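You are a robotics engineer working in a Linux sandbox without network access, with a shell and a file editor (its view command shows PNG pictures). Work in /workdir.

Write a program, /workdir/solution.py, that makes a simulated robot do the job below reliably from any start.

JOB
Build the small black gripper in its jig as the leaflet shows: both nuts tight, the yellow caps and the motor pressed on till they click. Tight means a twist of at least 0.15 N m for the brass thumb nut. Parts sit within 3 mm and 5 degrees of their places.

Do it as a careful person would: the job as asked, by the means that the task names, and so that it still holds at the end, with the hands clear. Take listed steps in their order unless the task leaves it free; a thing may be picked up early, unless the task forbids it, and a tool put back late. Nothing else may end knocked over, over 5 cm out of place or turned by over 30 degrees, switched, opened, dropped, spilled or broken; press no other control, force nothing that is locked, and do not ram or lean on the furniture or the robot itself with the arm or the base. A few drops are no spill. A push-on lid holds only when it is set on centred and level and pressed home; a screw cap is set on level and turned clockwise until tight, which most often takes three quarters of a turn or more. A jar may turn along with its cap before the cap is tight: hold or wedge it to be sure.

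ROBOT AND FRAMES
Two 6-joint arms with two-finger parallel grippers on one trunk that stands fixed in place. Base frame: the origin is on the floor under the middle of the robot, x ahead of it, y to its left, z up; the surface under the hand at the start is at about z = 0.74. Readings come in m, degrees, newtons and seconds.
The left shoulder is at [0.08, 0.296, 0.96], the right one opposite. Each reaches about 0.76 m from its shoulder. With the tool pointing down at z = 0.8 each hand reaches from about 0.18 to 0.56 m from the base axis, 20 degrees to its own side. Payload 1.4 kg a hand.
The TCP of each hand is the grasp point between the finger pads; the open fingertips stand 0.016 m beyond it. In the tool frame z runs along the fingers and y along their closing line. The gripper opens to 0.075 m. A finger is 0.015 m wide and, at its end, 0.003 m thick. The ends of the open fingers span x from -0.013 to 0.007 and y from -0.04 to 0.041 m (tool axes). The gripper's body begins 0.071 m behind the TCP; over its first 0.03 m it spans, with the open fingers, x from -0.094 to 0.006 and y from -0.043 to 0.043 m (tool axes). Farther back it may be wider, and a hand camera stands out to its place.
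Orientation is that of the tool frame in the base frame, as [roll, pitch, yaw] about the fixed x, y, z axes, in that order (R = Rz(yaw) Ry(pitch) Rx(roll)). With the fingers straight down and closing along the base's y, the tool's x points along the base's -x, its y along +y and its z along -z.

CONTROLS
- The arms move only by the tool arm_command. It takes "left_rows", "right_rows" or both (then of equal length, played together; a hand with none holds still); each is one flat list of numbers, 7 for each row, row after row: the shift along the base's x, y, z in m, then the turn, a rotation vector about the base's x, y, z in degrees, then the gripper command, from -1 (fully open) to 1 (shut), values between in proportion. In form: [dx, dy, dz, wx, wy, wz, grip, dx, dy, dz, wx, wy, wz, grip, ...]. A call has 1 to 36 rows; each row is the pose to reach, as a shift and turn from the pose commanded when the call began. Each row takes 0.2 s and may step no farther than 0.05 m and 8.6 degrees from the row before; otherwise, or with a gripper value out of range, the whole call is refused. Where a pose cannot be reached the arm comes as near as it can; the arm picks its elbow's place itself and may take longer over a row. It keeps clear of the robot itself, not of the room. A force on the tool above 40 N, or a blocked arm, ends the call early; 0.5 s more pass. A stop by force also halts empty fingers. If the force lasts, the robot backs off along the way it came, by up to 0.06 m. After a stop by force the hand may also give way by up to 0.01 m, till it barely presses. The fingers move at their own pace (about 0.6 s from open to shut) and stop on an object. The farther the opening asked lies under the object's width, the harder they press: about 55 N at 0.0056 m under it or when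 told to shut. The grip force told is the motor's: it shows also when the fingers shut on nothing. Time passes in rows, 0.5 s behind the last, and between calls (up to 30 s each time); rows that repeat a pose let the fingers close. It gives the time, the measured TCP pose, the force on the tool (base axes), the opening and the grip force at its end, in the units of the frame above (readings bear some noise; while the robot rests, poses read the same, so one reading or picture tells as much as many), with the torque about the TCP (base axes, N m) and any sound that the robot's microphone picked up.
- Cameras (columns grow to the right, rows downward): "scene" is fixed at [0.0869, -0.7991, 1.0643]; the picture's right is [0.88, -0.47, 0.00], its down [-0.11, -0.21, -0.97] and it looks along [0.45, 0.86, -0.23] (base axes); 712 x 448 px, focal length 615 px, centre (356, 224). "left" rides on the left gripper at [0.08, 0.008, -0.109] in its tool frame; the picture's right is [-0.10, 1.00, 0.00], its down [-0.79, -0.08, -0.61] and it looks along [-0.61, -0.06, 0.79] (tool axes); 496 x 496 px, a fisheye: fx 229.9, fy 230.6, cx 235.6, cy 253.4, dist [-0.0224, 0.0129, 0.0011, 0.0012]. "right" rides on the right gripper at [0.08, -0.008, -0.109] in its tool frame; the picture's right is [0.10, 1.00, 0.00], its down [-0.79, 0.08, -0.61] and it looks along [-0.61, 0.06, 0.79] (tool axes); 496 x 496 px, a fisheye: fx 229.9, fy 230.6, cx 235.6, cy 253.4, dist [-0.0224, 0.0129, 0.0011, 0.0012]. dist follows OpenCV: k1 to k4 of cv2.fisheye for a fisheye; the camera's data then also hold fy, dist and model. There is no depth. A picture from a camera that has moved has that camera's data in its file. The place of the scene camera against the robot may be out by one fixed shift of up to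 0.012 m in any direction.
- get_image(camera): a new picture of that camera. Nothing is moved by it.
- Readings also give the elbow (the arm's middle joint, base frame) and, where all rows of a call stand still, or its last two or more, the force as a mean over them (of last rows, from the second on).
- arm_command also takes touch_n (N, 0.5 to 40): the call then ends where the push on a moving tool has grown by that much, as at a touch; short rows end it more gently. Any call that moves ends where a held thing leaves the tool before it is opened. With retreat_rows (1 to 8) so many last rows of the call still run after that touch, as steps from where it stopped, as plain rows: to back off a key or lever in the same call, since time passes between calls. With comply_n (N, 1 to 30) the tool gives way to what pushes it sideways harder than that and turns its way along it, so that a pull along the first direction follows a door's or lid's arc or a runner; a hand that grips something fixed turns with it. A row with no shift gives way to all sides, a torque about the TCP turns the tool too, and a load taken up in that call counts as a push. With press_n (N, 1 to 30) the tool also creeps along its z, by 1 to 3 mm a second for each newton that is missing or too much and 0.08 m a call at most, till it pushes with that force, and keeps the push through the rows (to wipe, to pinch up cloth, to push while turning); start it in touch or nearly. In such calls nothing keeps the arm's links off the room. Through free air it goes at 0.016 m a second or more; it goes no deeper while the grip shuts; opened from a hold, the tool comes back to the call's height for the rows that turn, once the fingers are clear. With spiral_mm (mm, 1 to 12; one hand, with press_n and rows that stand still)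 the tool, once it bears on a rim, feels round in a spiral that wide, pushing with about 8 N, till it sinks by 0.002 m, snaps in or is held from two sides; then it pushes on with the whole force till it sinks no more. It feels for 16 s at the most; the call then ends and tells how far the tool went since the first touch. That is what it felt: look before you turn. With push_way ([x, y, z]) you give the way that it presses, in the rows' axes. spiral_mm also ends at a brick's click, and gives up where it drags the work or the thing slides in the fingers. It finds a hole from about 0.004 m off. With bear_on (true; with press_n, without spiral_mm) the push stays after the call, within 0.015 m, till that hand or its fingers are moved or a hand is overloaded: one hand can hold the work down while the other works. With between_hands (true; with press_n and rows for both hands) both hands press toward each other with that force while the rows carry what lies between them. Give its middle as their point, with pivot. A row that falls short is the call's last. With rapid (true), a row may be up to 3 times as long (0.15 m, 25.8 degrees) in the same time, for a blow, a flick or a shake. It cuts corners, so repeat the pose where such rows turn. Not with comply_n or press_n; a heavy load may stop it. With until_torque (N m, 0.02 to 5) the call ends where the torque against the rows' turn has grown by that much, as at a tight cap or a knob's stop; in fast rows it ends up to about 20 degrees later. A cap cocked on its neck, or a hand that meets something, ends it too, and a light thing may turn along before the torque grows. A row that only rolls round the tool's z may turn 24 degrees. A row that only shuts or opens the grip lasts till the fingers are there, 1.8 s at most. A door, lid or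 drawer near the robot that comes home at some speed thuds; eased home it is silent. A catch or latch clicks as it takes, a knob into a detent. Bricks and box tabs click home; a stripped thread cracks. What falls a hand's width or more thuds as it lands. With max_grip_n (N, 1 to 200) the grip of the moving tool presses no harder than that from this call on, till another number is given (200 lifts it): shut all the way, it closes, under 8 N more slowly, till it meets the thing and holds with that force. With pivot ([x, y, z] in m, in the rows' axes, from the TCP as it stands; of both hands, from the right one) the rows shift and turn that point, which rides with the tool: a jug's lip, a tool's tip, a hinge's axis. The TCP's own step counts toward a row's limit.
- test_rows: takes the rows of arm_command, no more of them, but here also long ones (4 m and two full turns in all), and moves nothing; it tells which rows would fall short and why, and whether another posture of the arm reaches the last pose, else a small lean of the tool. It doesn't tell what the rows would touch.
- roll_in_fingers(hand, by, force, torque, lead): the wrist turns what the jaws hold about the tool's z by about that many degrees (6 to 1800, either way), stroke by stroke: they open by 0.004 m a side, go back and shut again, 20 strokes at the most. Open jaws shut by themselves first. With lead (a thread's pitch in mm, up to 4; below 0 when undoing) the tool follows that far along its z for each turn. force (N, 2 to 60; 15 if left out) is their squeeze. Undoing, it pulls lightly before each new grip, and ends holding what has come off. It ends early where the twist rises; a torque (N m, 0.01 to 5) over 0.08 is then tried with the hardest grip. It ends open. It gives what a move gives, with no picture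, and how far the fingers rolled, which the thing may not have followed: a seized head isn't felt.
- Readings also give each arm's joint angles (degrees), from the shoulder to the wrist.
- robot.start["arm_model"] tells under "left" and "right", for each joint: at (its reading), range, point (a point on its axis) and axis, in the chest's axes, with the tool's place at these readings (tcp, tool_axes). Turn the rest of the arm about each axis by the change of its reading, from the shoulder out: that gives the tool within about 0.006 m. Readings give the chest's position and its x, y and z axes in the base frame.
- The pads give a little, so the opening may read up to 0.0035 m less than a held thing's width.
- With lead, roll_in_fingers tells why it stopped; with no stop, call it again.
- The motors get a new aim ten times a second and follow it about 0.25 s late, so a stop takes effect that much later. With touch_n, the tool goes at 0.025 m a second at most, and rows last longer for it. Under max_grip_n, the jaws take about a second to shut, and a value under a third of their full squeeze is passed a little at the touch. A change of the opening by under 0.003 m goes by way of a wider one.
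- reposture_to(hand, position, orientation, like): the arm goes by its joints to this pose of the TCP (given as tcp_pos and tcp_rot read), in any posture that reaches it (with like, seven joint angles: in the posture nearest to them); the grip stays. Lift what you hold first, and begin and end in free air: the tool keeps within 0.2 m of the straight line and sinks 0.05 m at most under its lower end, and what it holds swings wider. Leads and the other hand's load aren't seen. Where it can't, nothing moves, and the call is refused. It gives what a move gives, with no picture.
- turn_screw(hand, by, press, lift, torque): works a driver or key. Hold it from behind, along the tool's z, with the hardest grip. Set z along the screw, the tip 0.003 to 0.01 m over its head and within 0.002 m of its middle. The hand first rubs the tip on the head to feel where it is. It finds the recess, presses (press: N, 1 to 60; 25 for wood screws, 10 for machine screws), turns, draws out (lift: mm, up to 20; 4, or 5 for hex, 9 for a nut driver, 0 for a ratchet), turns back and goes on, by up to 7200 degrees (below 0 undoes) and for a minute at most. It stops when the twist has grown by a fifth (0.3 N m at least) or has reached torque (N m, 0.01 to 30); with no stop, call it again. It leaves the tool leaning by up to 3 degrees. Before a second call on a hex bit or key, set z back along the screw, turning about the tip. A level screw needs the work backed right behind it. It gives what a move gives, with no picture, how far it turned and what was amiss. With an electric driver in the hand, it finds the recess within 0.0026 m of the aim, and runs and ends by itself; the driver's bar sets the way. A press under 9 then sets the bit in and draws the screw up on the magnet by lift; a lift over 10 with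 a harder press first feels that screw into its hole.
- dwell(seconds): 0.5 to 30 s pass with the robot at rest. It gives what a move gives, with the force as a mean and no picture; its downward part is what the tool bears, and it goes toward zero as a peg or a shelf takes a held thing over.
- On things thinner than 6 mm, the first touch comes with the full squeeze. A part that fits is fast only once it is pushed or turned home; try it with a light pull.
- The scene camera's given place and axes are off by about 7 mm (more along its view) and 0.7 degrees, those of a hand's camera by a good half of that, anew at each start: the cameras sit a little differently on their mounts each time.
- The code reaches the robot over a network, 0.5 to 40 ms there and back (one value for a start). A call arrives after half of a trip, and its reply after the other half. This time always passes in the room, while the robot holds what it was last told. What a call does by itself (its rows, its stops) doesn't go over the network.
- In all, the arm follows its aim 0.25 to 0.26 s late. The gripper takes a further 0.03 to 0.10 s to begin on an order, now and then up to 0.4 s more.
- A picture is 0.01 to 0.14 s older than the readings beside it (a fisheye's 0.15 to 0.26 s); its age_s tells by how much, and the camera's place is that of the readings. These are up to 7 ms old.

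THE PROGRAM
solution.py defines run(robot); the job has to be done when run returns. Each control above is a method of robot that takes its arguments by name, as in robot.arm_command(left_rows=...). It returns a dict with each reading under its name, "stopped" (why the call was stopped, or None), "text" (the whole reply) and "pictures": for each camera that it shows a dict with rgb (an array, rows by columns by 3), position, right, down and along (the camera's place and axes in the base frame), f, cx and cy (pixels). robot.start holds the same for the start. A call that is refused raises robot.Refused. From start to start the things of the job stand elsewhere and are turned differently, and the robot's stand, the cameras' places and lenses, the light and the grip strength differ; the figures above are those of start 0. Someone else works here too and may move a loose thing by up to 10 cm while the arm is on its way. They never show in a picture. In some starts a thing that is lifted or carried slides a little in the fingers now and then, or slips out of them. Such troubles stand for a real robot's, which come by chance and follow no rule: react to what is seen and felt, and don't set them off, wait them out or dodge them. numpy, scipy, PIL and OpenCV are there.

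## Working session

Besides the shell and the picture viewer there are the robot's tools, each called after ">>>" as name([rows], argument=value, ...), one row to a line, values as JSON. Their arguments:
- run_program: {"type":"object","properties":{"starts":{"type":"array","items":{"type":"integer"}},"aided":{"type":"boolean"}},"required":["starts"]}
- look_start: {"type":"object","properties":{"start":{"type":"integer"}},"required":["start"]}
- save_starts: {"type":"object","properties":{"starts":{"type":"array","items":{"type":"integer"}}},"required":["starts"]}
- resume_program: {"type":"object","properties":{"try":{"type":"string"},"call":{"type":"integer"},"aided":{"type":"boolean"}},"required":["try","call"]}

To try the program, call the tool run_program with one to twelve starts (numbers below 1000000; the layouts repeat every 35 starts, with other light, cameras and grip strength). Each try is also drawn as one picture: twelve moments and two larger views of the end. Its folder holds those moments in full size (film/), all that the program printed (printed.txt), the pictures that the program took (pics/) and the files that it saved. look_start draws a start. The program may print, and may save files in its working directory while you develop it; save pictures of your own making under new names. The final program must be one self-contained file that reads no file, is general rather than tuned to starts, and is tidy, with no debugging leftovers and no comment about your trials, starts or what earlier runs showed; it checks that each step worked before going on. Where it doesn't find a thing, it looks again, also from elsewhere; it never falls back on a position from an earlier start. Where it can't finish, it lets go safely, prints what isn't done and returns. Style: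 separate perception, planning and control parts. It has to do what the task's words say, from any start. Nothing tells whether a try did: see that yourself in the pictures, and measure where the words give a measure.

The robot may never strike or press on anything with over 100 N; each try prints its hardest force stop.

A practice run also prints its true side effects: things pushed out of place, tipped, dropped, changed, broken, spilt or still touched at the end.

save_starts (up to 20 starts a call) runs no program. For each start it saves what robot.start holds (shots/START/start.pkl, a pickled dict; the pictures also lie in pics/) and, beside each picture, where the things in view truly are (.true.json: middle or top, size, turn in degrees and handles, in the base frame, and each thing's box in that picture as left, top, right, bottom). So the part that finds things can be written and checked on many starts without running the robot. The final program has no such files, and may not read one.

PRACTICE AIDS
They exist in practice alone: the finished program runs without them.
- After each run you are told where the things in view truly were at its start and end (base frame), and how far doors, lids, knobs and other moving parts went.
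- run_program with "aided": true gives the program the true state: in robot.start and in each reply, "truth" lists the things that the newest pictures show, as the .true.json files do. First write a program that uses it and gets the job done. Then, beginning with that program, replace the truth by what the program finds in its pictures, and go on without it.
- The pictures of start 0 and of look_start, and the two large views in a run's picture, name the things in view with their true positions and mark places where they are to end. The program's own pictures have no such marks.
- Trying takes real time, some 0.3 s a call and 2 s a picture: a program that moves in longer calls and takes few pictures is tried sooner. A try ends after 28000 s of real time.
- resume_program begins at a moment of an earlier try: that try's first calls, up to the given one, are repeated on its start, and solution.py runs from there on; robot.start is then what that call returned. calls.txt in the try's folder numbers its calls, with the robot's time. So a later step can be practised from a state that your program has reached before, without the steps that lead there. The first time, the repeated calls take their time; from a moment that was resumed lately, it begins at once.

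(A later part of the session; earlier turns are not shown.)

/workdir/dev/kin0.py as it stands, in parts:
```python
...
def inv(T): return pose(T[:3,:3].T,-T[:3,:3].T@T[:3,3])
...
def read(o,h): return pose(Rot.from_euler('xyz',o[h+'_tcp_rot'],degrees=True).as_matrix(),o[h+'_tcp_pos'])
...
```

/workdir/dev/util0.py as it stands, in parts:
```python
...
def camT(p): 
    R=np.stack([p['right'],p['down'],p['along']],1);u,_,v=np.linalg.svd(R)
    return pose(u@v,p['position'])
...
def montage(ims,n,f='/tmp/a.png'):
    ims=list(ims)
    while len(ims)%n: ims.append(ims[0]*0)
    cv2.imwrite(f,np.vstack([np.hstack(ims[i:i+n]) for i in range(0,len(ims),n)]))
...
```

View /tmp/a.png

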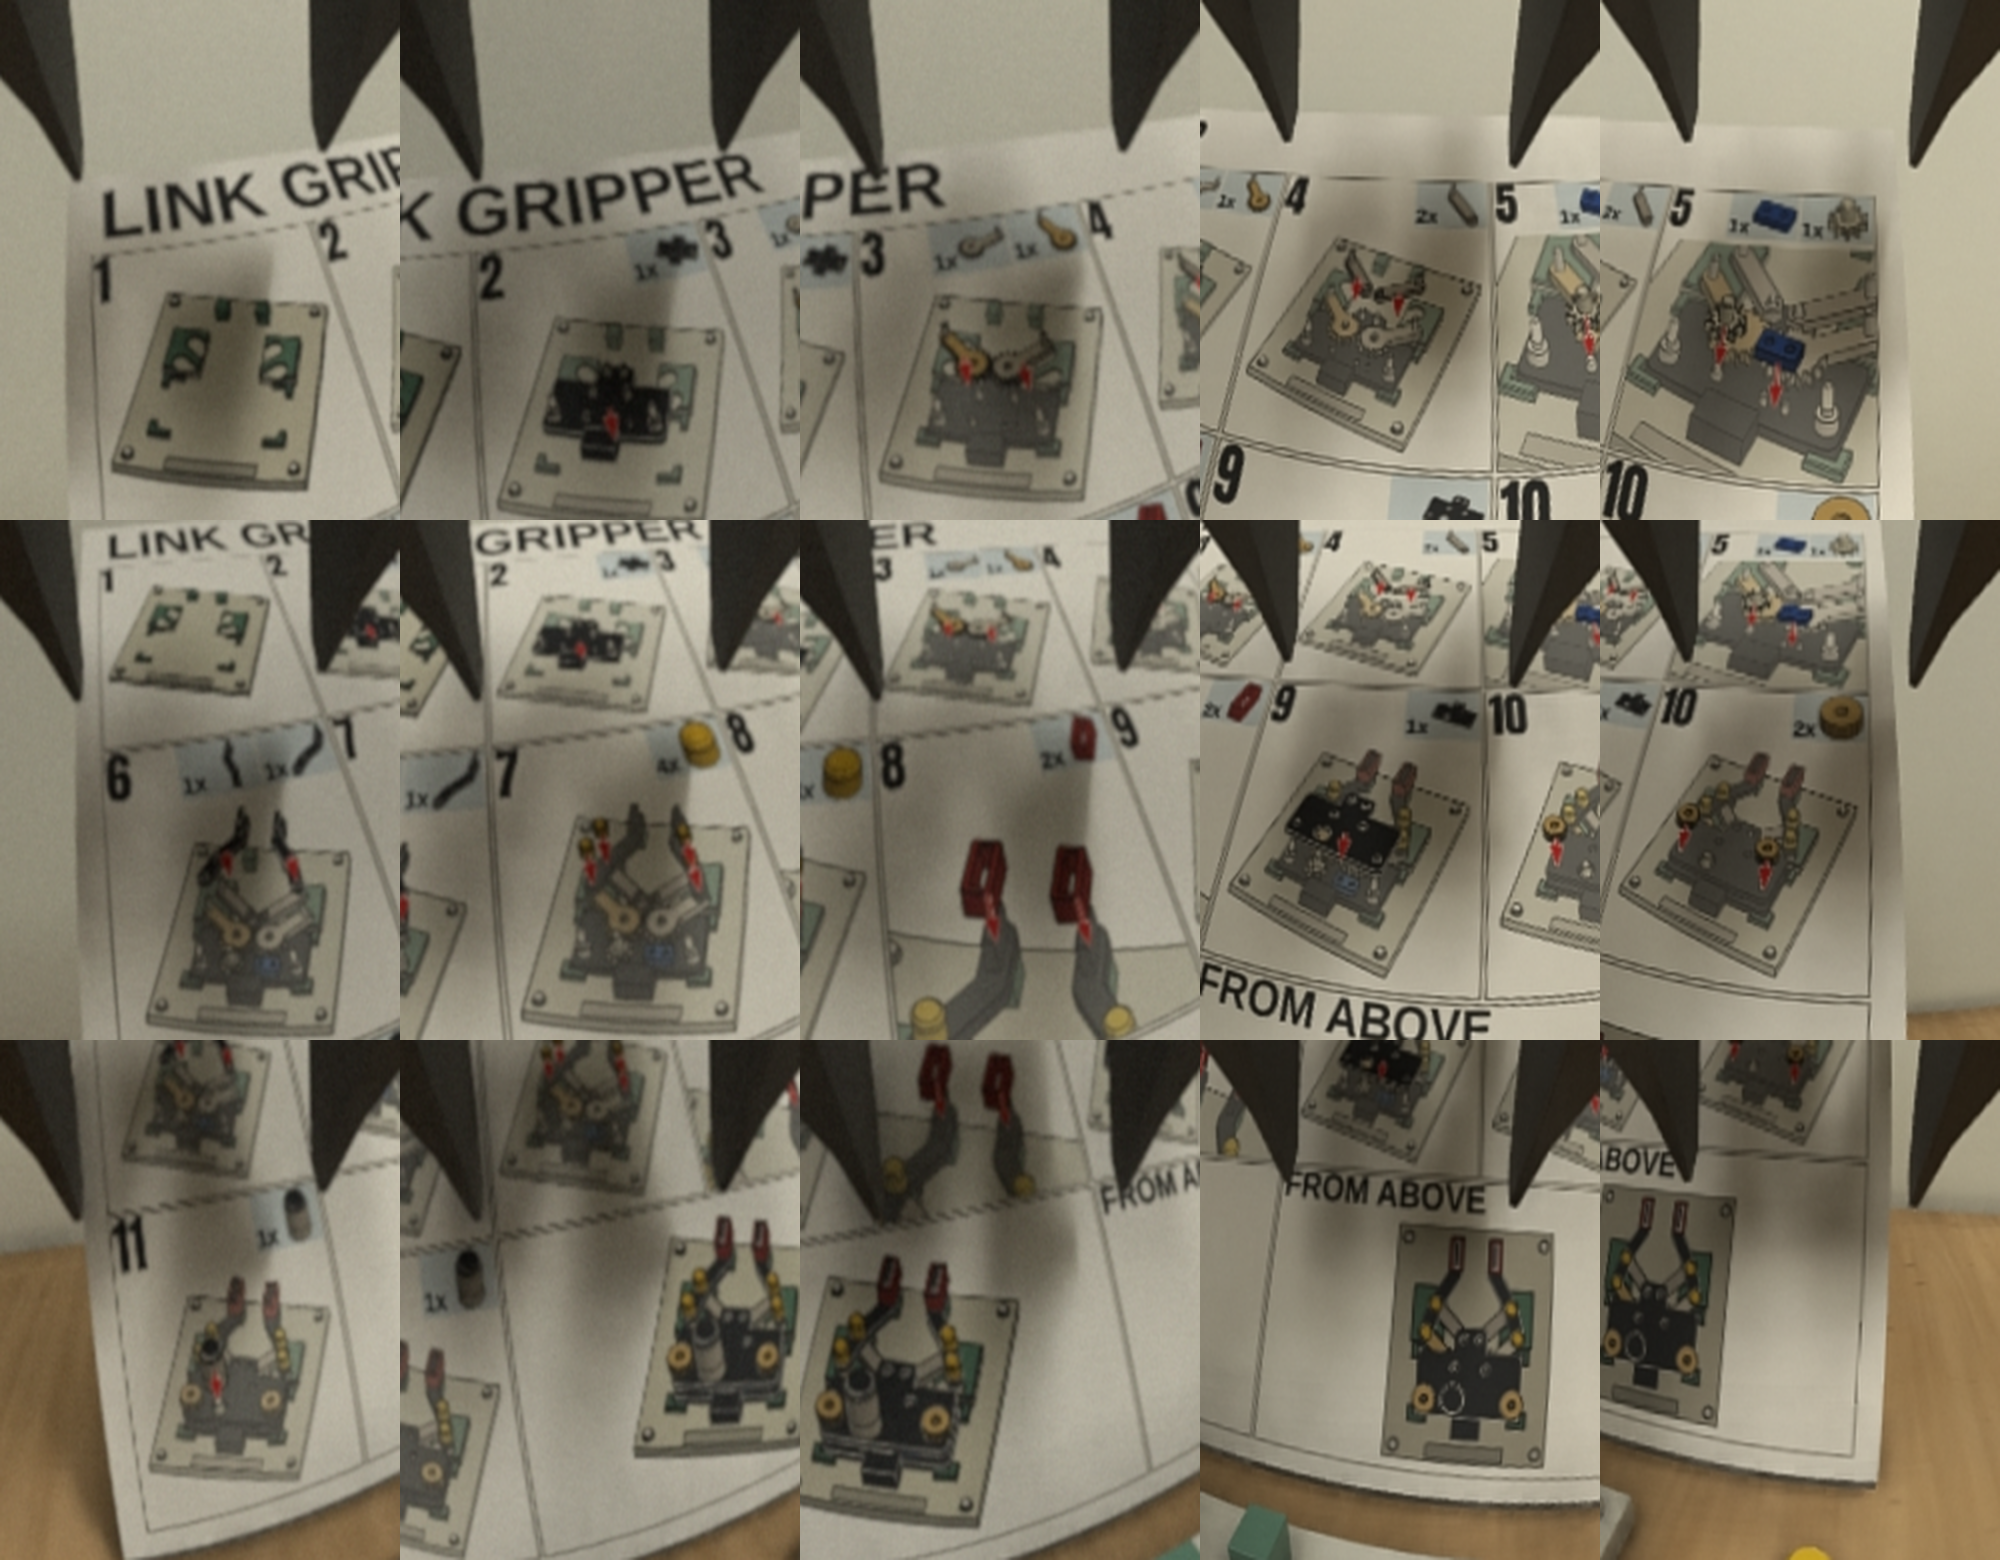

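View /tmp/b.png

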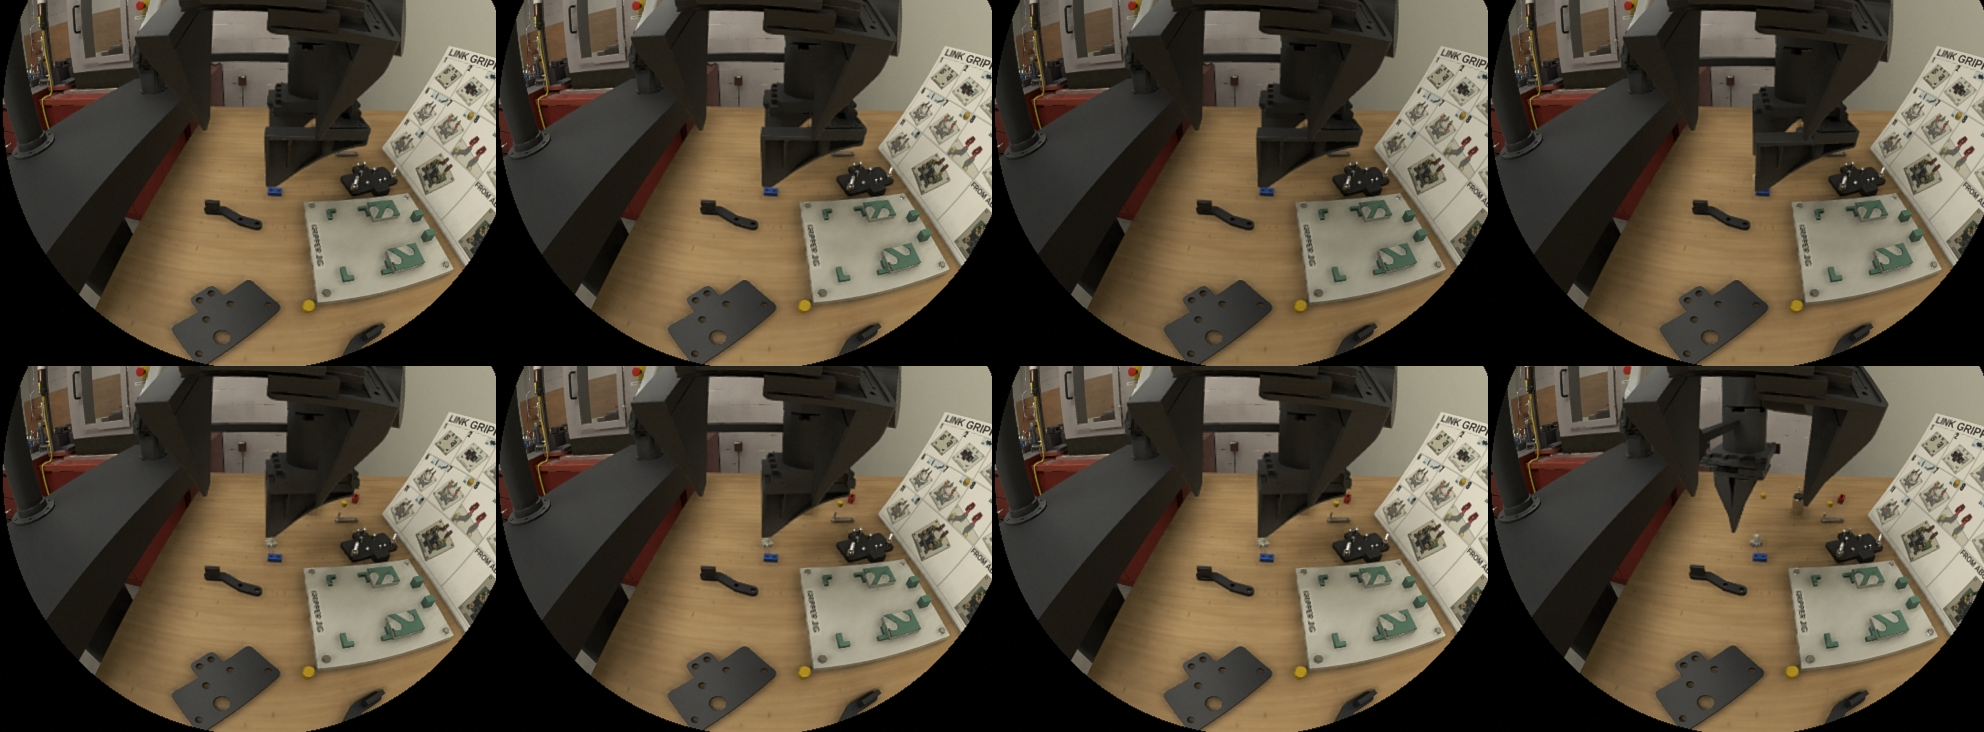

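```bash
mkdir -p /workdir/src; cd /workdir; cat > src/a_geometry.py <<'EOF'
"""Builds the link gripper in its jig, step by step as the leaflet shows.

The file has five parts: geometry, models of the things, perception, planning and control.
Poses are 4 x 4 matrices in metres. The things' drawings are in millimetres, in the jig's
axes: x to the right, y towards the gripper's finger tips, z up.
"""
import itertools

import cv2
import numpy as np
from scipy import ndimage
from scipy.spatial import ConvexHull
from scipy.spatial.transform import Rotation

# ======================================================================================
# Geometry
# ======================================================================================

MM = 0.001
DEG = np.pi / 180
UP = np.array([0.0, 0.0, 1.0])
HANDS = ("left", "right")
OTHER = {"left": "right", "right": "left"}
OUTWARD = {"left": 1.0, "right": -1.0}


def rot_x(angle):
    c, s = np.cos(angle), np.sin(angle)
    return np.array([[1, 0, 0], [0, c, -s], [0, s, c]])


def rot_y(angle):
    c, s = np.cos(angle), np.sin(angle)
    return np.array([[c, 0, s], [0, 1, 0], [-s, 0, c]])


def rot_z(angle):
    c, s = np.cos(angle), np.sin(angle)
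    return np.array([[c, -s, 0], [s, c, 0], [0, 0, 1]])


def rot_of(vector):
    return cv2.Rodrigues(np.asarray(vector, float))[0]


def vector_of(rotation):
    return Rotation.from_matrix(rotation).as_rotvec()


def pose(position=(0, 0, 0), rotation=None):
    matrix = np.eye(4)
    matrix[:3, 3] = position
    if rotation is not None:
        matrix[:3, :3] = rotation
    return matrix


def flat_pose(x, y, z, yaw=0.0):
    return pose((x, y, z), rot_z(yaw))


def inverse(matrix):
    return pose(-matrix[:3, :3].T @ matrix[:3, 3], matrix[:3, :3].T)


def apply(matrix, points):
    return np.asarray(points) @ matrix[:3, :3].T + matrix[:3, 3]


def nudged(matrix, step):
    """The pose shifted by step[:3] and turned about its own origin by step[3:], in outer axes."""
    return pose(matrix[:3, 3] + step[:3], rot_of(step[3:]) @ matrix[:3, :3])


def difference(to, since):
    """The step for which nudged(since, step) equals to."""
    return np.r_[to[:3, 3] - since[:3, 3], vector_of(to[:3, :3] @ since[:3, :3].T)]


def raised(matrix, height):
    return pose(matrix[:3, 3] + height * UP, matrix[:3, :3])


def yaw_of(matrix):
    return np.arctan2(matrix[1, 0] - matrix[0, 1], matrix[0, 0] + matrix[1, 1])


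def tilt_of(matrix):
    return np.arccos(np.clip(matrix[2, 2], -1, 1))


def wrapped(angle, period=2 * np.pi):
    return (angle + period / 2) % period - period / 2


def length(vectors):
    return np.linalg.norm(vectors, axis=-1)


def unit(vectors):
    return vectors / (length(vectors)[..., None] + 1e-12)


EOF
cat > src/b_shape.py <<'EOF'
# ======================================================================================
# Models of the things
# ======================================================================================


def arc(centre, radius, start, end, step=15):
    angles = np.linspace(start, end, max(2, round(abs(end - start) / step) + 1)) * DEG
    return np.asarray(centre) + radius * np.c_[np.cos(angles), np.sin(angles)]


def circle(centre, diameter):
    return arc(centre, diameter / 2, 0, 350, 10)


def rounded(corners, radii):
    """A polygon whose corners are rounded off with the given radii."""
    corners, points = np.asarray(corners, float), []
    for i, radius in enumerate(np.broadcast_to(radii, len(corners))):
        before = unit(corners[i] - corners[i - 1])
        after = unit(corners[(i + 1) % len(corners)] - corners[i])
        turn = np.arctan2(before[0] * after[1] - before[1] * after[0], before @ after)
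        inward = np.sign(turn) * np.array([-before[1], before[0]])
        centre = corners[i] + radius * (inward - before * abs(np.tan(turn / 2)))
        start = np.arctan2(-inward[1], -inward[0]) / DEG
        points += list(arc(centre, radius, start, start + turn / DEG)) if radius else [corners[i]]
    return np.array(points)


def box(x0, y0, x1, y1, radius=0):
    return rounded([(x0, y0), (x1, y0), (x1, y1), (x0, y1)], radius)


def mirrored(outline):
    return (np.asarray(outline) * (-1, 1))[::-1]


def teeth(count, root, tip, foot_width, tip_width, phase):
    """The outline of a spur gear, with one tooth at the angle phase (degrees)."""
    flank = np.array([(root, -foot_width / 2, 0), (tip, -tip_width / 2, 0),
                      (tip, tip_width / 2, 0), (root, foot_width / 2, 0)])
    return np.vstack([flank @ rot_z((phase + 360 * i / count) * DEG).T for i in range(count)])[:, :2]


class Solid:
    """An upright prism: a counter-clockwise outline with holes, between two heights (mm)."""

    def __init__(self, material, bottom, top, outline, holes=(), spacing=1.2):
        self.material, self.bottom, self.top, self.spacing = material, bottom, top, spacing
        self.outline, self.holes = np.asarray(outline, float), list(holes)

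    def mirror(self):
        return Solid(self.material, self.bottom, self.top, mirrored(self.outline),
                     [mirrored(hole) for hole in self.holes], self.spacing)

    def loops(self):
        return [self.outline] + [hole[::-1] for hole in self.holes]


class Edges:
    """Sample points on a thing's edges: place, direction, outward side and material."""

    def __init__(self, points, tangents, outward, materials):
        self.points, self.tangents, self.outward, self.materials = points, tangents, outward, materials

    def __len__(self):
        return len(self.points)

    def __getitem__(self, chosen):
        return Edges(self.points[chosen], self.tangents[chosen], self.outward[chosen], self.materials[chosen])


class Shape:
    """A rigid thing made of solids. It tells which edges a camera sees and what it hides."""

    CELL = 0.25 * MM

    def __init__(self, solids):
        self.solids = solids
        corners = np.vstack([solid.outline for solid in solids])
        self.low = np.r_[corners.min(0) - 1, min(solid.bottom for solid in solids)] * MM
        self.high = np.r_[corners.max(0) + 1, max(solid.top for solid in solids)] * MM
        self.middle = (self.low + self.high) / 2
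        self.radius = length(corners * MM - self.middle[:2]).max()
        self._sample_edges()
        self._draw_heights()

    def _sample_edges(self):
        """Each sample has the normals of the two faces that meet in it."""
        rows = []
        for solid in self.solids:
            if solid.material is None:
                continue
            material = MATERIALS.index(solid.material)
            for loop in solid.loops():
                sides = np.roll(loop, -1, 0) - loop
                ends = np.cumsum(length(sides))
                along = np.c_[unit(sides), np.zeros(len(loop))]
                normals = np.cross(along, UP)
                count = round(ends[-1] / solid.spacing)
                for distance in (np.arange(count) + 0.5) * ends[-1] / count:
                    i = np.searchsorted(ends, distance)
                    x, y = loop[i] + sides[i] - (ends[i] - distance) * along[i, :2]
                    rows.append((x, y, solid.top, *along[i], *normals[i], *UP, material))
                    rows.append((x, y, solid.bottom, *along[i], *normals[i], *-UP, material))
                for i in np.flatnonzero(np.cross(np.roll(along, 1, 0), along)[:, 2] > 0):
                    for z in np.arange(solid.bottom + 1, solid.top - 0.9, solid.spacing):
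                        rows.append((*loop[i], z, *UP, *normals[i - 1], *normals[i], material))
        rows = np.array(rows)
        self.points, self.tangents = rows[:, :3] * MM, rows[:, 3:6]
        self.faces, self.materials = (rows[:, 6:9], rows[:, 9:12]), rows[:, 12].astype(int)

    def _draw_heights(self):
        size = np.ceil((self.high - self.low)[:2] / self.CELL).astype(int) + 1
        self.heights = np.full(size, self.low[2] - MM, np.float32)
        for solid in sorted(self.solids, key=lambda solid: solid.top):
            mask = np.zeros(size, np.uint8)
            loops = [(loop * MM - self.low[:2])[:, ::-1] / self.CELL for loop in solid.loops()]
            cv2.fillPoly(mask, [np.round(loop).astype(np.int32) for loop in loops], 1)
            self.heights[cv2.erode(mask, np.ones((3, 3))) > 0] = solid.top * MM

    def height_at(self, points):
        cells = np.round((points[..., :2] - self.low[:2]) / self.CELL).astype(int)
        cells = np.clip(cells, 0, np.array(self.heights.shape) - 1)
        return self.heights[cells[..., 0], cells[..., 1]]

    def edges_from(self, eye):
        """The outlines, and the creases round the top faces, that are turned to the eye."""
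        first, second = (np.sum((eye - self.points) * face, 1) > 0 for face in self.faces)
        crease = first & second & (self.faces[1][:, 2] > 0.5)
        outward = np.where(crease[:, None], self.faces[0] - UP, self.faces[0] + self.faces[1])
        materials = np.where(crease, CREASE_OF[self.materials], self.materials)
        edges = Edges(self.points, self.tangents, outward, materials)
        edges = edges[((first != second) | crease) & (materials >= 0)]
        return edges[~self.hides(edges.points + 0.3 * MM * unit(self._lift(edges)), eye)]

    @staticmethod
    def _lift(edges):
        return np.c_[edges.outward[:, :2], np.abs(edges.outward[:, 2])]

    def hides(self, points, eye):
        """Which of the points (in this thing's frame) are hidden behind it from the eye."""
        rays = eye - points + 1e-9
        bounds = np.sort([(self.low - points) / rays, (self.high - points) / rays], axis=0)
        enter = np.maximum(bounds[0].max(1), 0.6 * MM / length(rays))
        leave = np.minimum(bounds[1].min(1), 1.0)
        hidden = leave > enter
        if hidden.any():
            span = (leave - enter)[hidden]
            steps = np.linspace(0, 1, int(np.clip((span * length(rays[hidden])).max() / MM, 2, 70)))
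            way = points[hidden, None] + (enter[hidden, None] + span[:, None] * steps)[..., None] * rays[hidden, None]
            hidden[hidden] = (self.height_at(way) - 0.2 * MM > way[..., 2]).any(1)
        return hidden


class Hulls:
    """Convex bodies that stand in a camera's way."""

    def __init__(self, corner_sets, margin):
        self.planes = [np.unique(ConvexHull(corners).equations.round(6), axis=0) for corners in corner_sets]
        self.margin = margin

    def hides(self, points, eye):
        hidden = np.zeros(len(points), bool)
        for planes in self.planes:
            start = points @ planes[:, :3].T + planes[:, 3] - self.margin
            rate = (eye - points) @ planes[:, :3].T + 1e-12
            enter = np.where(rate < 0, -start / rate, 0).max(1)
            leave = np.where(rate > 0, -start / rate, 1).min(1)
            hidden |= np.maximum(enter, 0) < np.minimum(leave, 1)
        return hidden


# For each material, the mix of red, green and blue that falls on leaving it. Bare metal
# mirrors its surroundings, so any change of colour counts there.
EDGE_COLOURS = {
    "black": (-0.45, -0.35, -0.2), "green": (-1.2, 0.6, 0.0), "plate": (-0.6, 0.0, 1.0),
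    "red": (0.6, -0.9, 0.0), "blue": (-0.6, 0.0, 0.5), "yellow": (0.2, 0.45, -0.95),
    "white": (0.0, 0.3, 0.7), "crease": (0.5, 0.5, 0.5), "metal": (0.0, 0.0, 0.0),
}
MATERIALS = list(EDGE_COLOURS)
METAL = MATERIALS.index("metal")
CREASES = {"red": "crease", "blue": "crease", "yellow": "crease", "metal": "metal"}
CREASE_OF = np.array([MATERIALS.index(CREASES[name]) if name in CREASES else -1 for name in MATERIALS])

EOF
cat > src/d_vision.py <<'EOF'
# ======================================================================================
# Perception: fitting the models to the pictures
# ======================================================================================


def sample(image, pixels):
    """The image's values at sub-pixel places, given as an array of shape (rows, columns, 2)."""
    return cv2.remap(image, pixels.astype(np.float32), None, cv2.INTER_LINEAR)


class View:
    """One picture of a hand camera, with the fisheye's model and the colour gradients."""

    FIELD = 246.0

    def __init__(self, picture):
        self.rgb = np.asarray(picture["rgb"])
        self.focal = np.array([picture["f"], picture["fy"]])
        self.centre = np.array([picture["cx"], picture["cy"]])
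        self.distortion = np.r_[np.asarray(picture["dist"])[::-1], 1.0]
        self.gain = 140.0 / np.percentile(self.rgb[20:230, 100:380, 1], 70)
        self._gradients = {}

    def project(self, points):
        """Pixels of points that are given in the camera's frame."""
        off_axis = length(points[..., :2]) + 1e-12
        angle = np.arctan2(off_axis, points[..., 2])
        scale = angle * np.polyval(self.distortion, angle ** 2) / off_axis
        return self.centre + self.focal * scale[..., None] * points[..., :2]

    def rays(self, pixels):
        plane = (np.asarray(pixels, float) - self.centre) / self.focal
        angle = bent = length(plane)
        for _ in range(4):
            angle = bent / np.polyval(self.distortion, angle ** 2)
        return np.concatenate([unit(plane) * np.sin(angle)[..., None], np.cos(angle)[..., None]], -1)

    def shows(self, pixels):
        inside = (pixels > 4).all(-1) & (pixels < len(self.rgb) - 5).all(-1)
        return inside & (length(pixels - self.centre) < self.FIELD)

    def edge_strength(self, pixels, normals, materials, blur):
        """How well the picture at pixels (edges x trials x 2) looks like each edge."""
        if blur not in self._gradients:
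            smooth = cv2.GaussianBlur(self.rgb.astype(np.float32), (0, 0), blur)
            scale = self.gain * np.hypot(blur, 0.9) / 8
            self._gradients[blur] = [cv2.Sobel(smooth, -1, *order, scale=scale) for order in ((1, 0), (0, 1))]
        across, down = self._gradients[blur]
        normals = normals.astype(np.float32)[:, None]
        fall = -(sample(across, pixels) * normals[..., :1] + sample(down, pixels) * normals[..., 1:])
        colours = np.array(list(EDGE_COLOURS.values()), np.float32)[materials]
        strength = np.einsum("nkc,nc->nk", fall, colours)
        metal = materials == METAL
        if metal.any():
            red, green, blue = np.moveaxis(fall[metal], -1, 0)
            strength[metal] = np.hypot(0.5 * red + 0.5 * green, 2.0 * blue - 1.4 * red)
        return np.maximum(strength, 0)


class Sighting:
    """The edges of one thing in one view. pose_of(x) is the thing's pose in the camera's frame."""

    def __init__(self, view, shape, pose_of, blockers=(), weight=1.0):
        self.view, self.shape, self.pose_of = view, shape, pose_of
        self.blockers, self.weight = blockers, weight
        self.support, self.count = 0.0, 0

    def choose_edges(self, x):
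        """Keeps the edges that are in sight; blockers are (thing, pose in the camera's frame)."""
        seen = self.pose_of(x)
        edges = self.shape.edges_from(inverse(seen)[:3, 3])
        edges = edges[self.view.shows(self.view.project(apply(seen, edges.points)))]
        for blocker, place in self.blockers:
            into = inverse(place)
            edges = edges[~blocker.hides(apply(into @ seen, edges.points), into[:3, 3])]
        self.edges, self.count = edges, len(edges)
        self.pixels = self.project(x)
        along = self.view.project(apply(seen, edges.points + MM * edges.tangents)) - self.pixels
        outward = self.view.project(apply(seen, edges.points + MM * edges.outward)) - self.pixels
        normals = unit(along[:, ::-1] * (1, -1))
        self.normals = normals * np.where(np.sum(normals * outward, 1) < 0, -1, 1)[:, None]
        self.share = np.clip(length(along) / 2, 0.05, 1.0)

    def project(self, x):
        return self.view.project(apply(self.pose_of(x), self.edges.points))

    def slopes(self, x, scales):
        """How far each edge point moves in the picture for one unit of each unknown."""
        return np.stack([(self.project(x + 1e-3 * step) - self.pixels) * 1e3 for step in np.diag(scales)], -1)

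    def find_candidates(self, reach):
        """The three strongest edges of the picture along each edge point's normal."""
        offsets = np.arange(-reach, reach + 0.1, 0.5)
        places = self.pixels[:, None] + offsets[:, None] * self.normals[:, None]
        profile = self.view.edge_strength(places, self.normals, self.edges.materials, 0.6)
        before, at, after = profile[:, :-4], profile[:, 2:-2], profile[:, 4:]
        peaks = np.where((at >= profile[:, 1:-3]) & (at > profile[:, 3:-1]), at, 0)
        exact = offsets[2:-2] + np.clip(0.5 * (after - before) / np.maximum(2 * at - before - after, 1e-3), -0.6, 0.6)
        best = np.argsort(-peaks, 1)[:, :3]
        self.found = np.take_along_axis(exact, best, 1)
        self.quality = clearness(np.take_along_axis(peaks, best, 1))

    def pull(self, moved, width):
        """For edge points moved so far: the way left to the picture's edge, and its weight."""
        gaps = self.found - moved[:, None]
        liking = self.quality * np.exp(-0.5 * (gaps / width) ** 2)
        total = liking.sum(1) + 1e-9
        self.support = np.average(liking.max(1), weights=self.share)
        weights = self.weight * self.share * self.quality[np.arange(len(gaps)), liking.argmax(1)]
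        return (liking * gaps).sum(1) / total, weights * total / (total + 0.15)


def clearness(strength):
    return strength ** 2 / (strength ** 2 + 5.0 ** 2)


def align(sightings, spread, start=None, reaches=(6, 3)):
    """Finds the unknowns x for which the models' edges lie on the pictures' edges.

    spread tells how far from zero each unknown is expected. Returns x and the information
    matrix that the pictures give about it.
    """
    spread = np.asarray(spread, float)
    x = np.zeros(len(spread)) if start is None else np.array(start, float)
    information = np.zeros((len(x), len(x)))
    for reach in reaches:
        for sighting in sightings:
            sighting.choose_edges(x)
        used = [sighting for sighting in sightings if sighting.count >= 6]
        slopes = [np.einsum("nck,nc->nk", sighting.slopes(x, spread), sighting.normals) for sighting in used]
        for sighting in used:
            sighting.find_candidates(reach + 1)
        step = np.zeros(len(x))
        for width in np.geomspace(reach / 2.5, max(0.7, reach / 6), 8):
            information, gradient = np.zeros_like(information), -(x / spread + step)
            for sighting, slope in zip(used, slopes):
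                gaps, weights = sighting.pull(slope @ step, width)
                weighted = slope.T * weights / width ** 2
                information += weighted @ slope
                gradient += weighted @ gaps
            step += np.linalg.solve(information + np.eye(len(x)), gradient)
        x += step * spread
    return x, information / np.outer(spread, spread)


def sweep(sightings, start, steps, blur=1.2, most=130):
    """Tries all the given steps from start. Returns the best unknowns and their score."""
    scores, total = np.zeros(len(steps)), 1e-9
    for sighting in sightings:
        sighting.choose_edges(start)
        if sighting.count < 6:
            continue
        some = np.random.default_rng(0).permutation(sighting.count)[:most]
        slopes = sighting.slopes(start, np.full(len(start), 0.01))[some] * 100
        places = sighting.pixels[some, None] + np.swapaxes(slopes @ steps.T, 1, 2)
        strength = sighting.view.edge_strength(places, sighting.normals[some], sighting.edges.materials[some], blur)
        scores += sighting.share[some] @ (strength / (strength + 8.0))
        total += sighting.share[some].sum()
    return start + steps[scores.argmax()], scores.max() / total


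def lattice(*axes):
    """All combinations of steps; each axis is (half range, pitch), or None to stay."""
    ranges = [[0.0] if axis is None else axis[1] * np.arange(-round(axis[0] / axis[1]), round(axis[0] / axis[1]) + 1)
              for axis in axes]
    return np.array(list(itertools.product(*ranges)))


EOF
cat > dev/m.py <<'EOF'
# parametric models for measuring
import sys,pickle,time;sys.path.insert(0,'/workdir/dev')
import kin0
from util0 import camT,montage,zoom,topview
for f in ('a_geometry','b_shape','d_vision'): exec(open(f'/workdir/src/{f}.py').read())
def jig(p):
    S=[Solid('plate',-p['t'],0,box(-p['w'],p['y0'],p['w'],p['y1']),spacing=3)]
    a,b,c,d=p['lx'],p['ly'],p['ly2'],p['lt']
    R=[Solid('green',0,p['lh'],[(p['lxi'],b-d),(a+d,b-d),(a+d,p['lye']),(a,p['lye']),(a,b),(p['lxi'],b)]),
       Solid('green',0,p['lh'],[(p['lxi'],c),(a,c),(a,p['lye2']),(a+d,p['lye2']),(a+d,c+d),(p['lxi'],c+d)]),
       Solid('green',0,p['ph'],box(p['px0'],p['py0'],p['px1'],p['py1'])),
       Solid(None,0,p['bh'],box(p['bx0'],p['by0'],p['bx1'],p['by1']))]
    an=p['ang'];u=np.array([np.cos(an*DEG),np.sin(an*DEG)]);r=p['sr']
    A=arc((p['s1x'],p['s1y']),r,an+90,an-90,20);B=arc((p['s2x'],p['s2y']),r,an+90,an-90,20)
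    atx=lambda q:q+u*(p['bx0']-q[0])/u[0]; aty=lambda q:q+u*(p['by0']-q[1])/u[1]
    R.append(Solid('green',p['bh'],p['gh'],np.vstack([atx(A[0]),A,aty(A[-1]),(p['bx1'],p['by0']),(p['bx1'],p['by1']),(p['bx0'],p['by1']),atx(B[0]),B,atx(B[-1])])))
    return S+R+[s.mirror() for s in R]
JP=dict(t=8,w=84,y0=-70,y1=125,lx=56,ly=-39,ly2=15,lt=6,lh=6,lxi=43,lye=-31,lye2=7,ph=17,px0=15,px1=27,py0=104,py1=118,bh=8,gh=10,bx0=29,bx1=64,by0=21,by1=67,ang=40,sr=7.5,s1x=48,s1y=28,s2x=40,s2y=52)
def draw(view,sights,scale=3,crop=None):
    im=cv2.resize(view.rgb[...,::-1],None,fx=scale,fy=scale,interpolation=cv2.INTER_CUBIC)
    for s in sights:
        for q,m in zip(s.pixels,s.edges.materials): cv2.circle(im,tuple(np.round(((q+0.5)*scale-0.5)*8).astype(int)),6,(0,0,255) if MATERIALS[m] not in('crease','red') else (255,255,0),-1,cv2.LINE_AA,3)
    if crop:
        P=np.vstack([s.pixels for s in sights[-1:]]);c=(P.min(0)+P.max(0))/2*scale
        im=cv2.getRectSubPix(im,(crop,crop),tuple(map(float,c)))
    return cv2.rotate(im,cv2.ROTATE_180)
def hand_hulls(w,margin):
    F=np.array([(16,0,0,2.5),(-12,-20,1.4,7),(-40,-70,2.8,20),(-58,-92,3.6,21)])*MM
    H=[]
    for s in (-1,1):
        C=[[(x,s*(w/2+y),z) for x in (xb,0.006) for y in (g,t)] for z,xb,g,t in F]
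        H+=[C[i]+C[i+1] for i in range(3)]
    H.append(list(itertools.product((-0.095,0.008),(-0.06,0.06),(-0.2,-0.05))))
    return Hulls(H,margin)
class Param(Shape):
    """shape whose edge points can be differentiated by the parameters"""
    def __init__(s,fn,p,keys):
        Shape.__init__(s,fn(p)); from scipy.spatial import cKDTree
        s.D=np.zeros((len(s.points),3,len(keys)))
        feat=lambda S:np.c_[S.points*1000,S.faces[0]*3,S.faces[1]*3]
        for k,key in enumerate(keys):
            q=dict(p);q[key]+=0.002;o=Shape.__new__(Shape);o.solids=fn(q);o._sample_edges()
            d,i=cKDTree(feat(o)).query(feat(s));s.D[:,:,k]=np.where(d[:,None]<0.05,(o.points[i]-s.points)/0.002,0)
        s.tree=cKDTree(np.c_[s.points*1000,s.tangents])
def fit_params(fn,p,keys,obs,iters=4,psig=3,reach=(3,)):
    """obs: dicts with view, T (thing in camera), T0 prior, spread, blockers"""
    p=dict(p)
    for it in range(iters):
        S=Param(fn,p,keys);H=np.eye(len(keys))/psig**2;g=np.zeros(len(keys));sup=[]
        for o in obs:
            sg=Sighting(o['view'],S,lambda x:o['T0']@nudged(np.eye(4),x),o['blk'])
            o['x'],info=align([sg],o['spread'],o['x'],reach);o['info']=info
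            sg.choose_edges(o['x']);o['sg']=sg;o['T']=sg.pose_of(o['x'])
            if sg.count<6: continue
            sg.find_candidates(4);gap,w=sg.pull(np.zeros(sg.count),1.3 if it<iters-2 else 0.7);w=w/0.5
            A=np.einsum('nck,nc->nk',sg.slopes(o['x'],o['spread']),sg.normals)
            idx=S.tree.query(np.c_[sg.edges.points*1000,sg.edges.tangents])[1]
            G=np.stack([np.sum((o['view'].project(apply(o['T'],sg.edges.points+1e-5*e))-sg.pixels)*sg.normals,1)/1e-5 for e in np.eye(3)],1)
            B=np.einsum('nc,nck->nk',G,S.D[idx])
            Haa=(A.T*w)@A+np.eye(6);Hab=(A.T*w)@B;ga=(A.T*w)@gap-o['x']/o['spread']
            H+=(B.T*w)@B-Hab.T@np.linalg.solve(Haa,Hab);g+=(B.T*w)@gap-Hab.T@np.linalg.solve(Haa,ga);sup.append(sg.support)
        d=np.linalg.solve(H,g)
        for k,v in zip(keys,d): p[k]+=1.3*v
        print(it,'support %.3f'%np.mean(sup),'step %.2f'%abs(d).max())
    sd=np.sqrt(np.diag(np.linalg.inv(H)))
    print(' '.join('%s=%.2f(%.2f)'%(k,p[k],s) for k,s in zip(keys,sd)))
    return p
EOF
cat > dev/fitjig.py <<'EOF'
from m import *
L=pickle.load(open('/workdir/runs/003_start9/log.pkl','rb'))['log']
S=Shape(jig(JP));J=flat_pose(0.51,-0.118,0.748,-90*DEG);HH=hand_hulls(0.075,0.006)
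obs=[];t=time.time()
for i,l in enumerate(L):
    if l['tag']!='jig': continue
    v=View(l['pic']);C=camT(l['pic']);T0=inverse(C)@J
    blk=[(HH,inverse(C)@kin0.read(l['read'],l['hand']))]
    sg=Sighting(v,S,lambda x:T0@nudged(np.eye(4),x),blk)
    x,sc=sweep([sg],np.zeros(6),lattice((0.021,0.003),(0.021,0.003),(0.008,0.008),None,None,(6*DEG,2*DEG)),2.0)
    sp=np.array([0.01]*3+[4*DEG]*3)
    x,_=align([sg],sp,x,(10,6,3))
    print(i,'%.2f %.2f'%(sc,sg.support),np.round(x/np.r_[[MM]*3,[DEG]*3],1)) if i%6==0 else 0
    obs.append(dict(i=i,view=v,T0=T0,x=x,spread=sp,blk=blk))
print(time.time()-t)
p=fit_params(jig,JP,[k for k in JP if k not in('w','y0')],obs,8,reach=(5,3))
print([round(o['sg'].support,2) for o in obs])
montage([draw(o['view'],[o['sg']],2) for o in obs[19:60:10]],2)
pickle.dump((p,[(o['i'],o['T'],o['info']) for o in obs]),open('/tmp/jigfit.pkl','wb'))
EOF
cd dev; python3 fitjig.py | sed 's/np.float64//g'
```

```text
48 0.52 0.46 [-7.1 18.8  3.8 -0.6 -0.5  1.7]
54 0.48 0.62 [-7.9 28.5  2.6 -2.1 -1.1  1.8]
60 0.54 0.76 [-7.7 24.1  2.7 -1.5 -0.5  2.3]
132 0.42 0.52 [13.5 10.7  8.3 -3.8 -3.6 -3.5]
138 0.54 0.68 [ 5.9 14.7  5.5 -0.6 -1.4 -4.3]
144 0.49 0.58 [10.5 18.4  8.9 -2.5 -2.8 -4. ]
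150 0.41 0.55 [-1.1  8.8  6.7 -2.  -0.2 -4.4]
156 0.38 0.46 [ 7.2 12.6 10.2 -3.3 -2.9 -3.7]
162 0.49 0.59 [ 1.  10.9  9.3  0.5 -0.5 -3.8]
3.013699769973755
0 support 0.687 step 2.97
1 support 0.735 step 4.97
2 support 0.774 step 3.87
3 support 0.811 step 2.50
4 support 0.820 step 0.39
5 support 0.821 step 0.07
6 support 0.780 step 0.25
7 support 0.780 step 0.12
t=8.88(0.10) y1=117.38(0.13) lx=55.49(0.03) ly=-38.53(0.08) ly2=16.71(0.08) lt=6.29(0.04) lh=4.68(0.06) lxi=41.90(0.04) lye=-30.93(0.08) lye2=7.05(0.09) ph=15.35(0.08) px0=15.14(0.04) px1=26.64(0.04) py0=90.71(0.11) py1=106.29(0.12) bh=8.03(0.05) gh=9.90(0.05) bx0=28.81(0.04) bx1=63.72(0.04) by0=21.98(0.09) by1=68.80(0.09) ang=40.31(0.16) sr=7.28(0.03) s1x=48.12(0.04) s1y=29.73(0.09) s2x=39.86(0.05) s2y=53.56(0.09)
[(0.79), (0.75), (0.57), (0.88), (0.77), (0.77), (0.82), (0.75), (0.77), (0.69), (0.77), (0.77), (0.78), (0.72), (0.85), (0.81), (0.77), (0.82), (0.81), (0.77), (0.8), (0.72), (0.76), (0.82), (0.77), (0.77), (0.8), (0.8), (0.8), (0.8), (0.72), (0.77), (0.85), (0.8), (0.79), (0.79), (0.78), (0.81), (0.73), (0.77), (0.78), (0.82), (0.8), (0.79), (0.8), (0.69), (0.79), (0.79), (0.79), (0.86), (0.72), (0.78), (0.81), (0.79), (0.77), (0.82)]
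```

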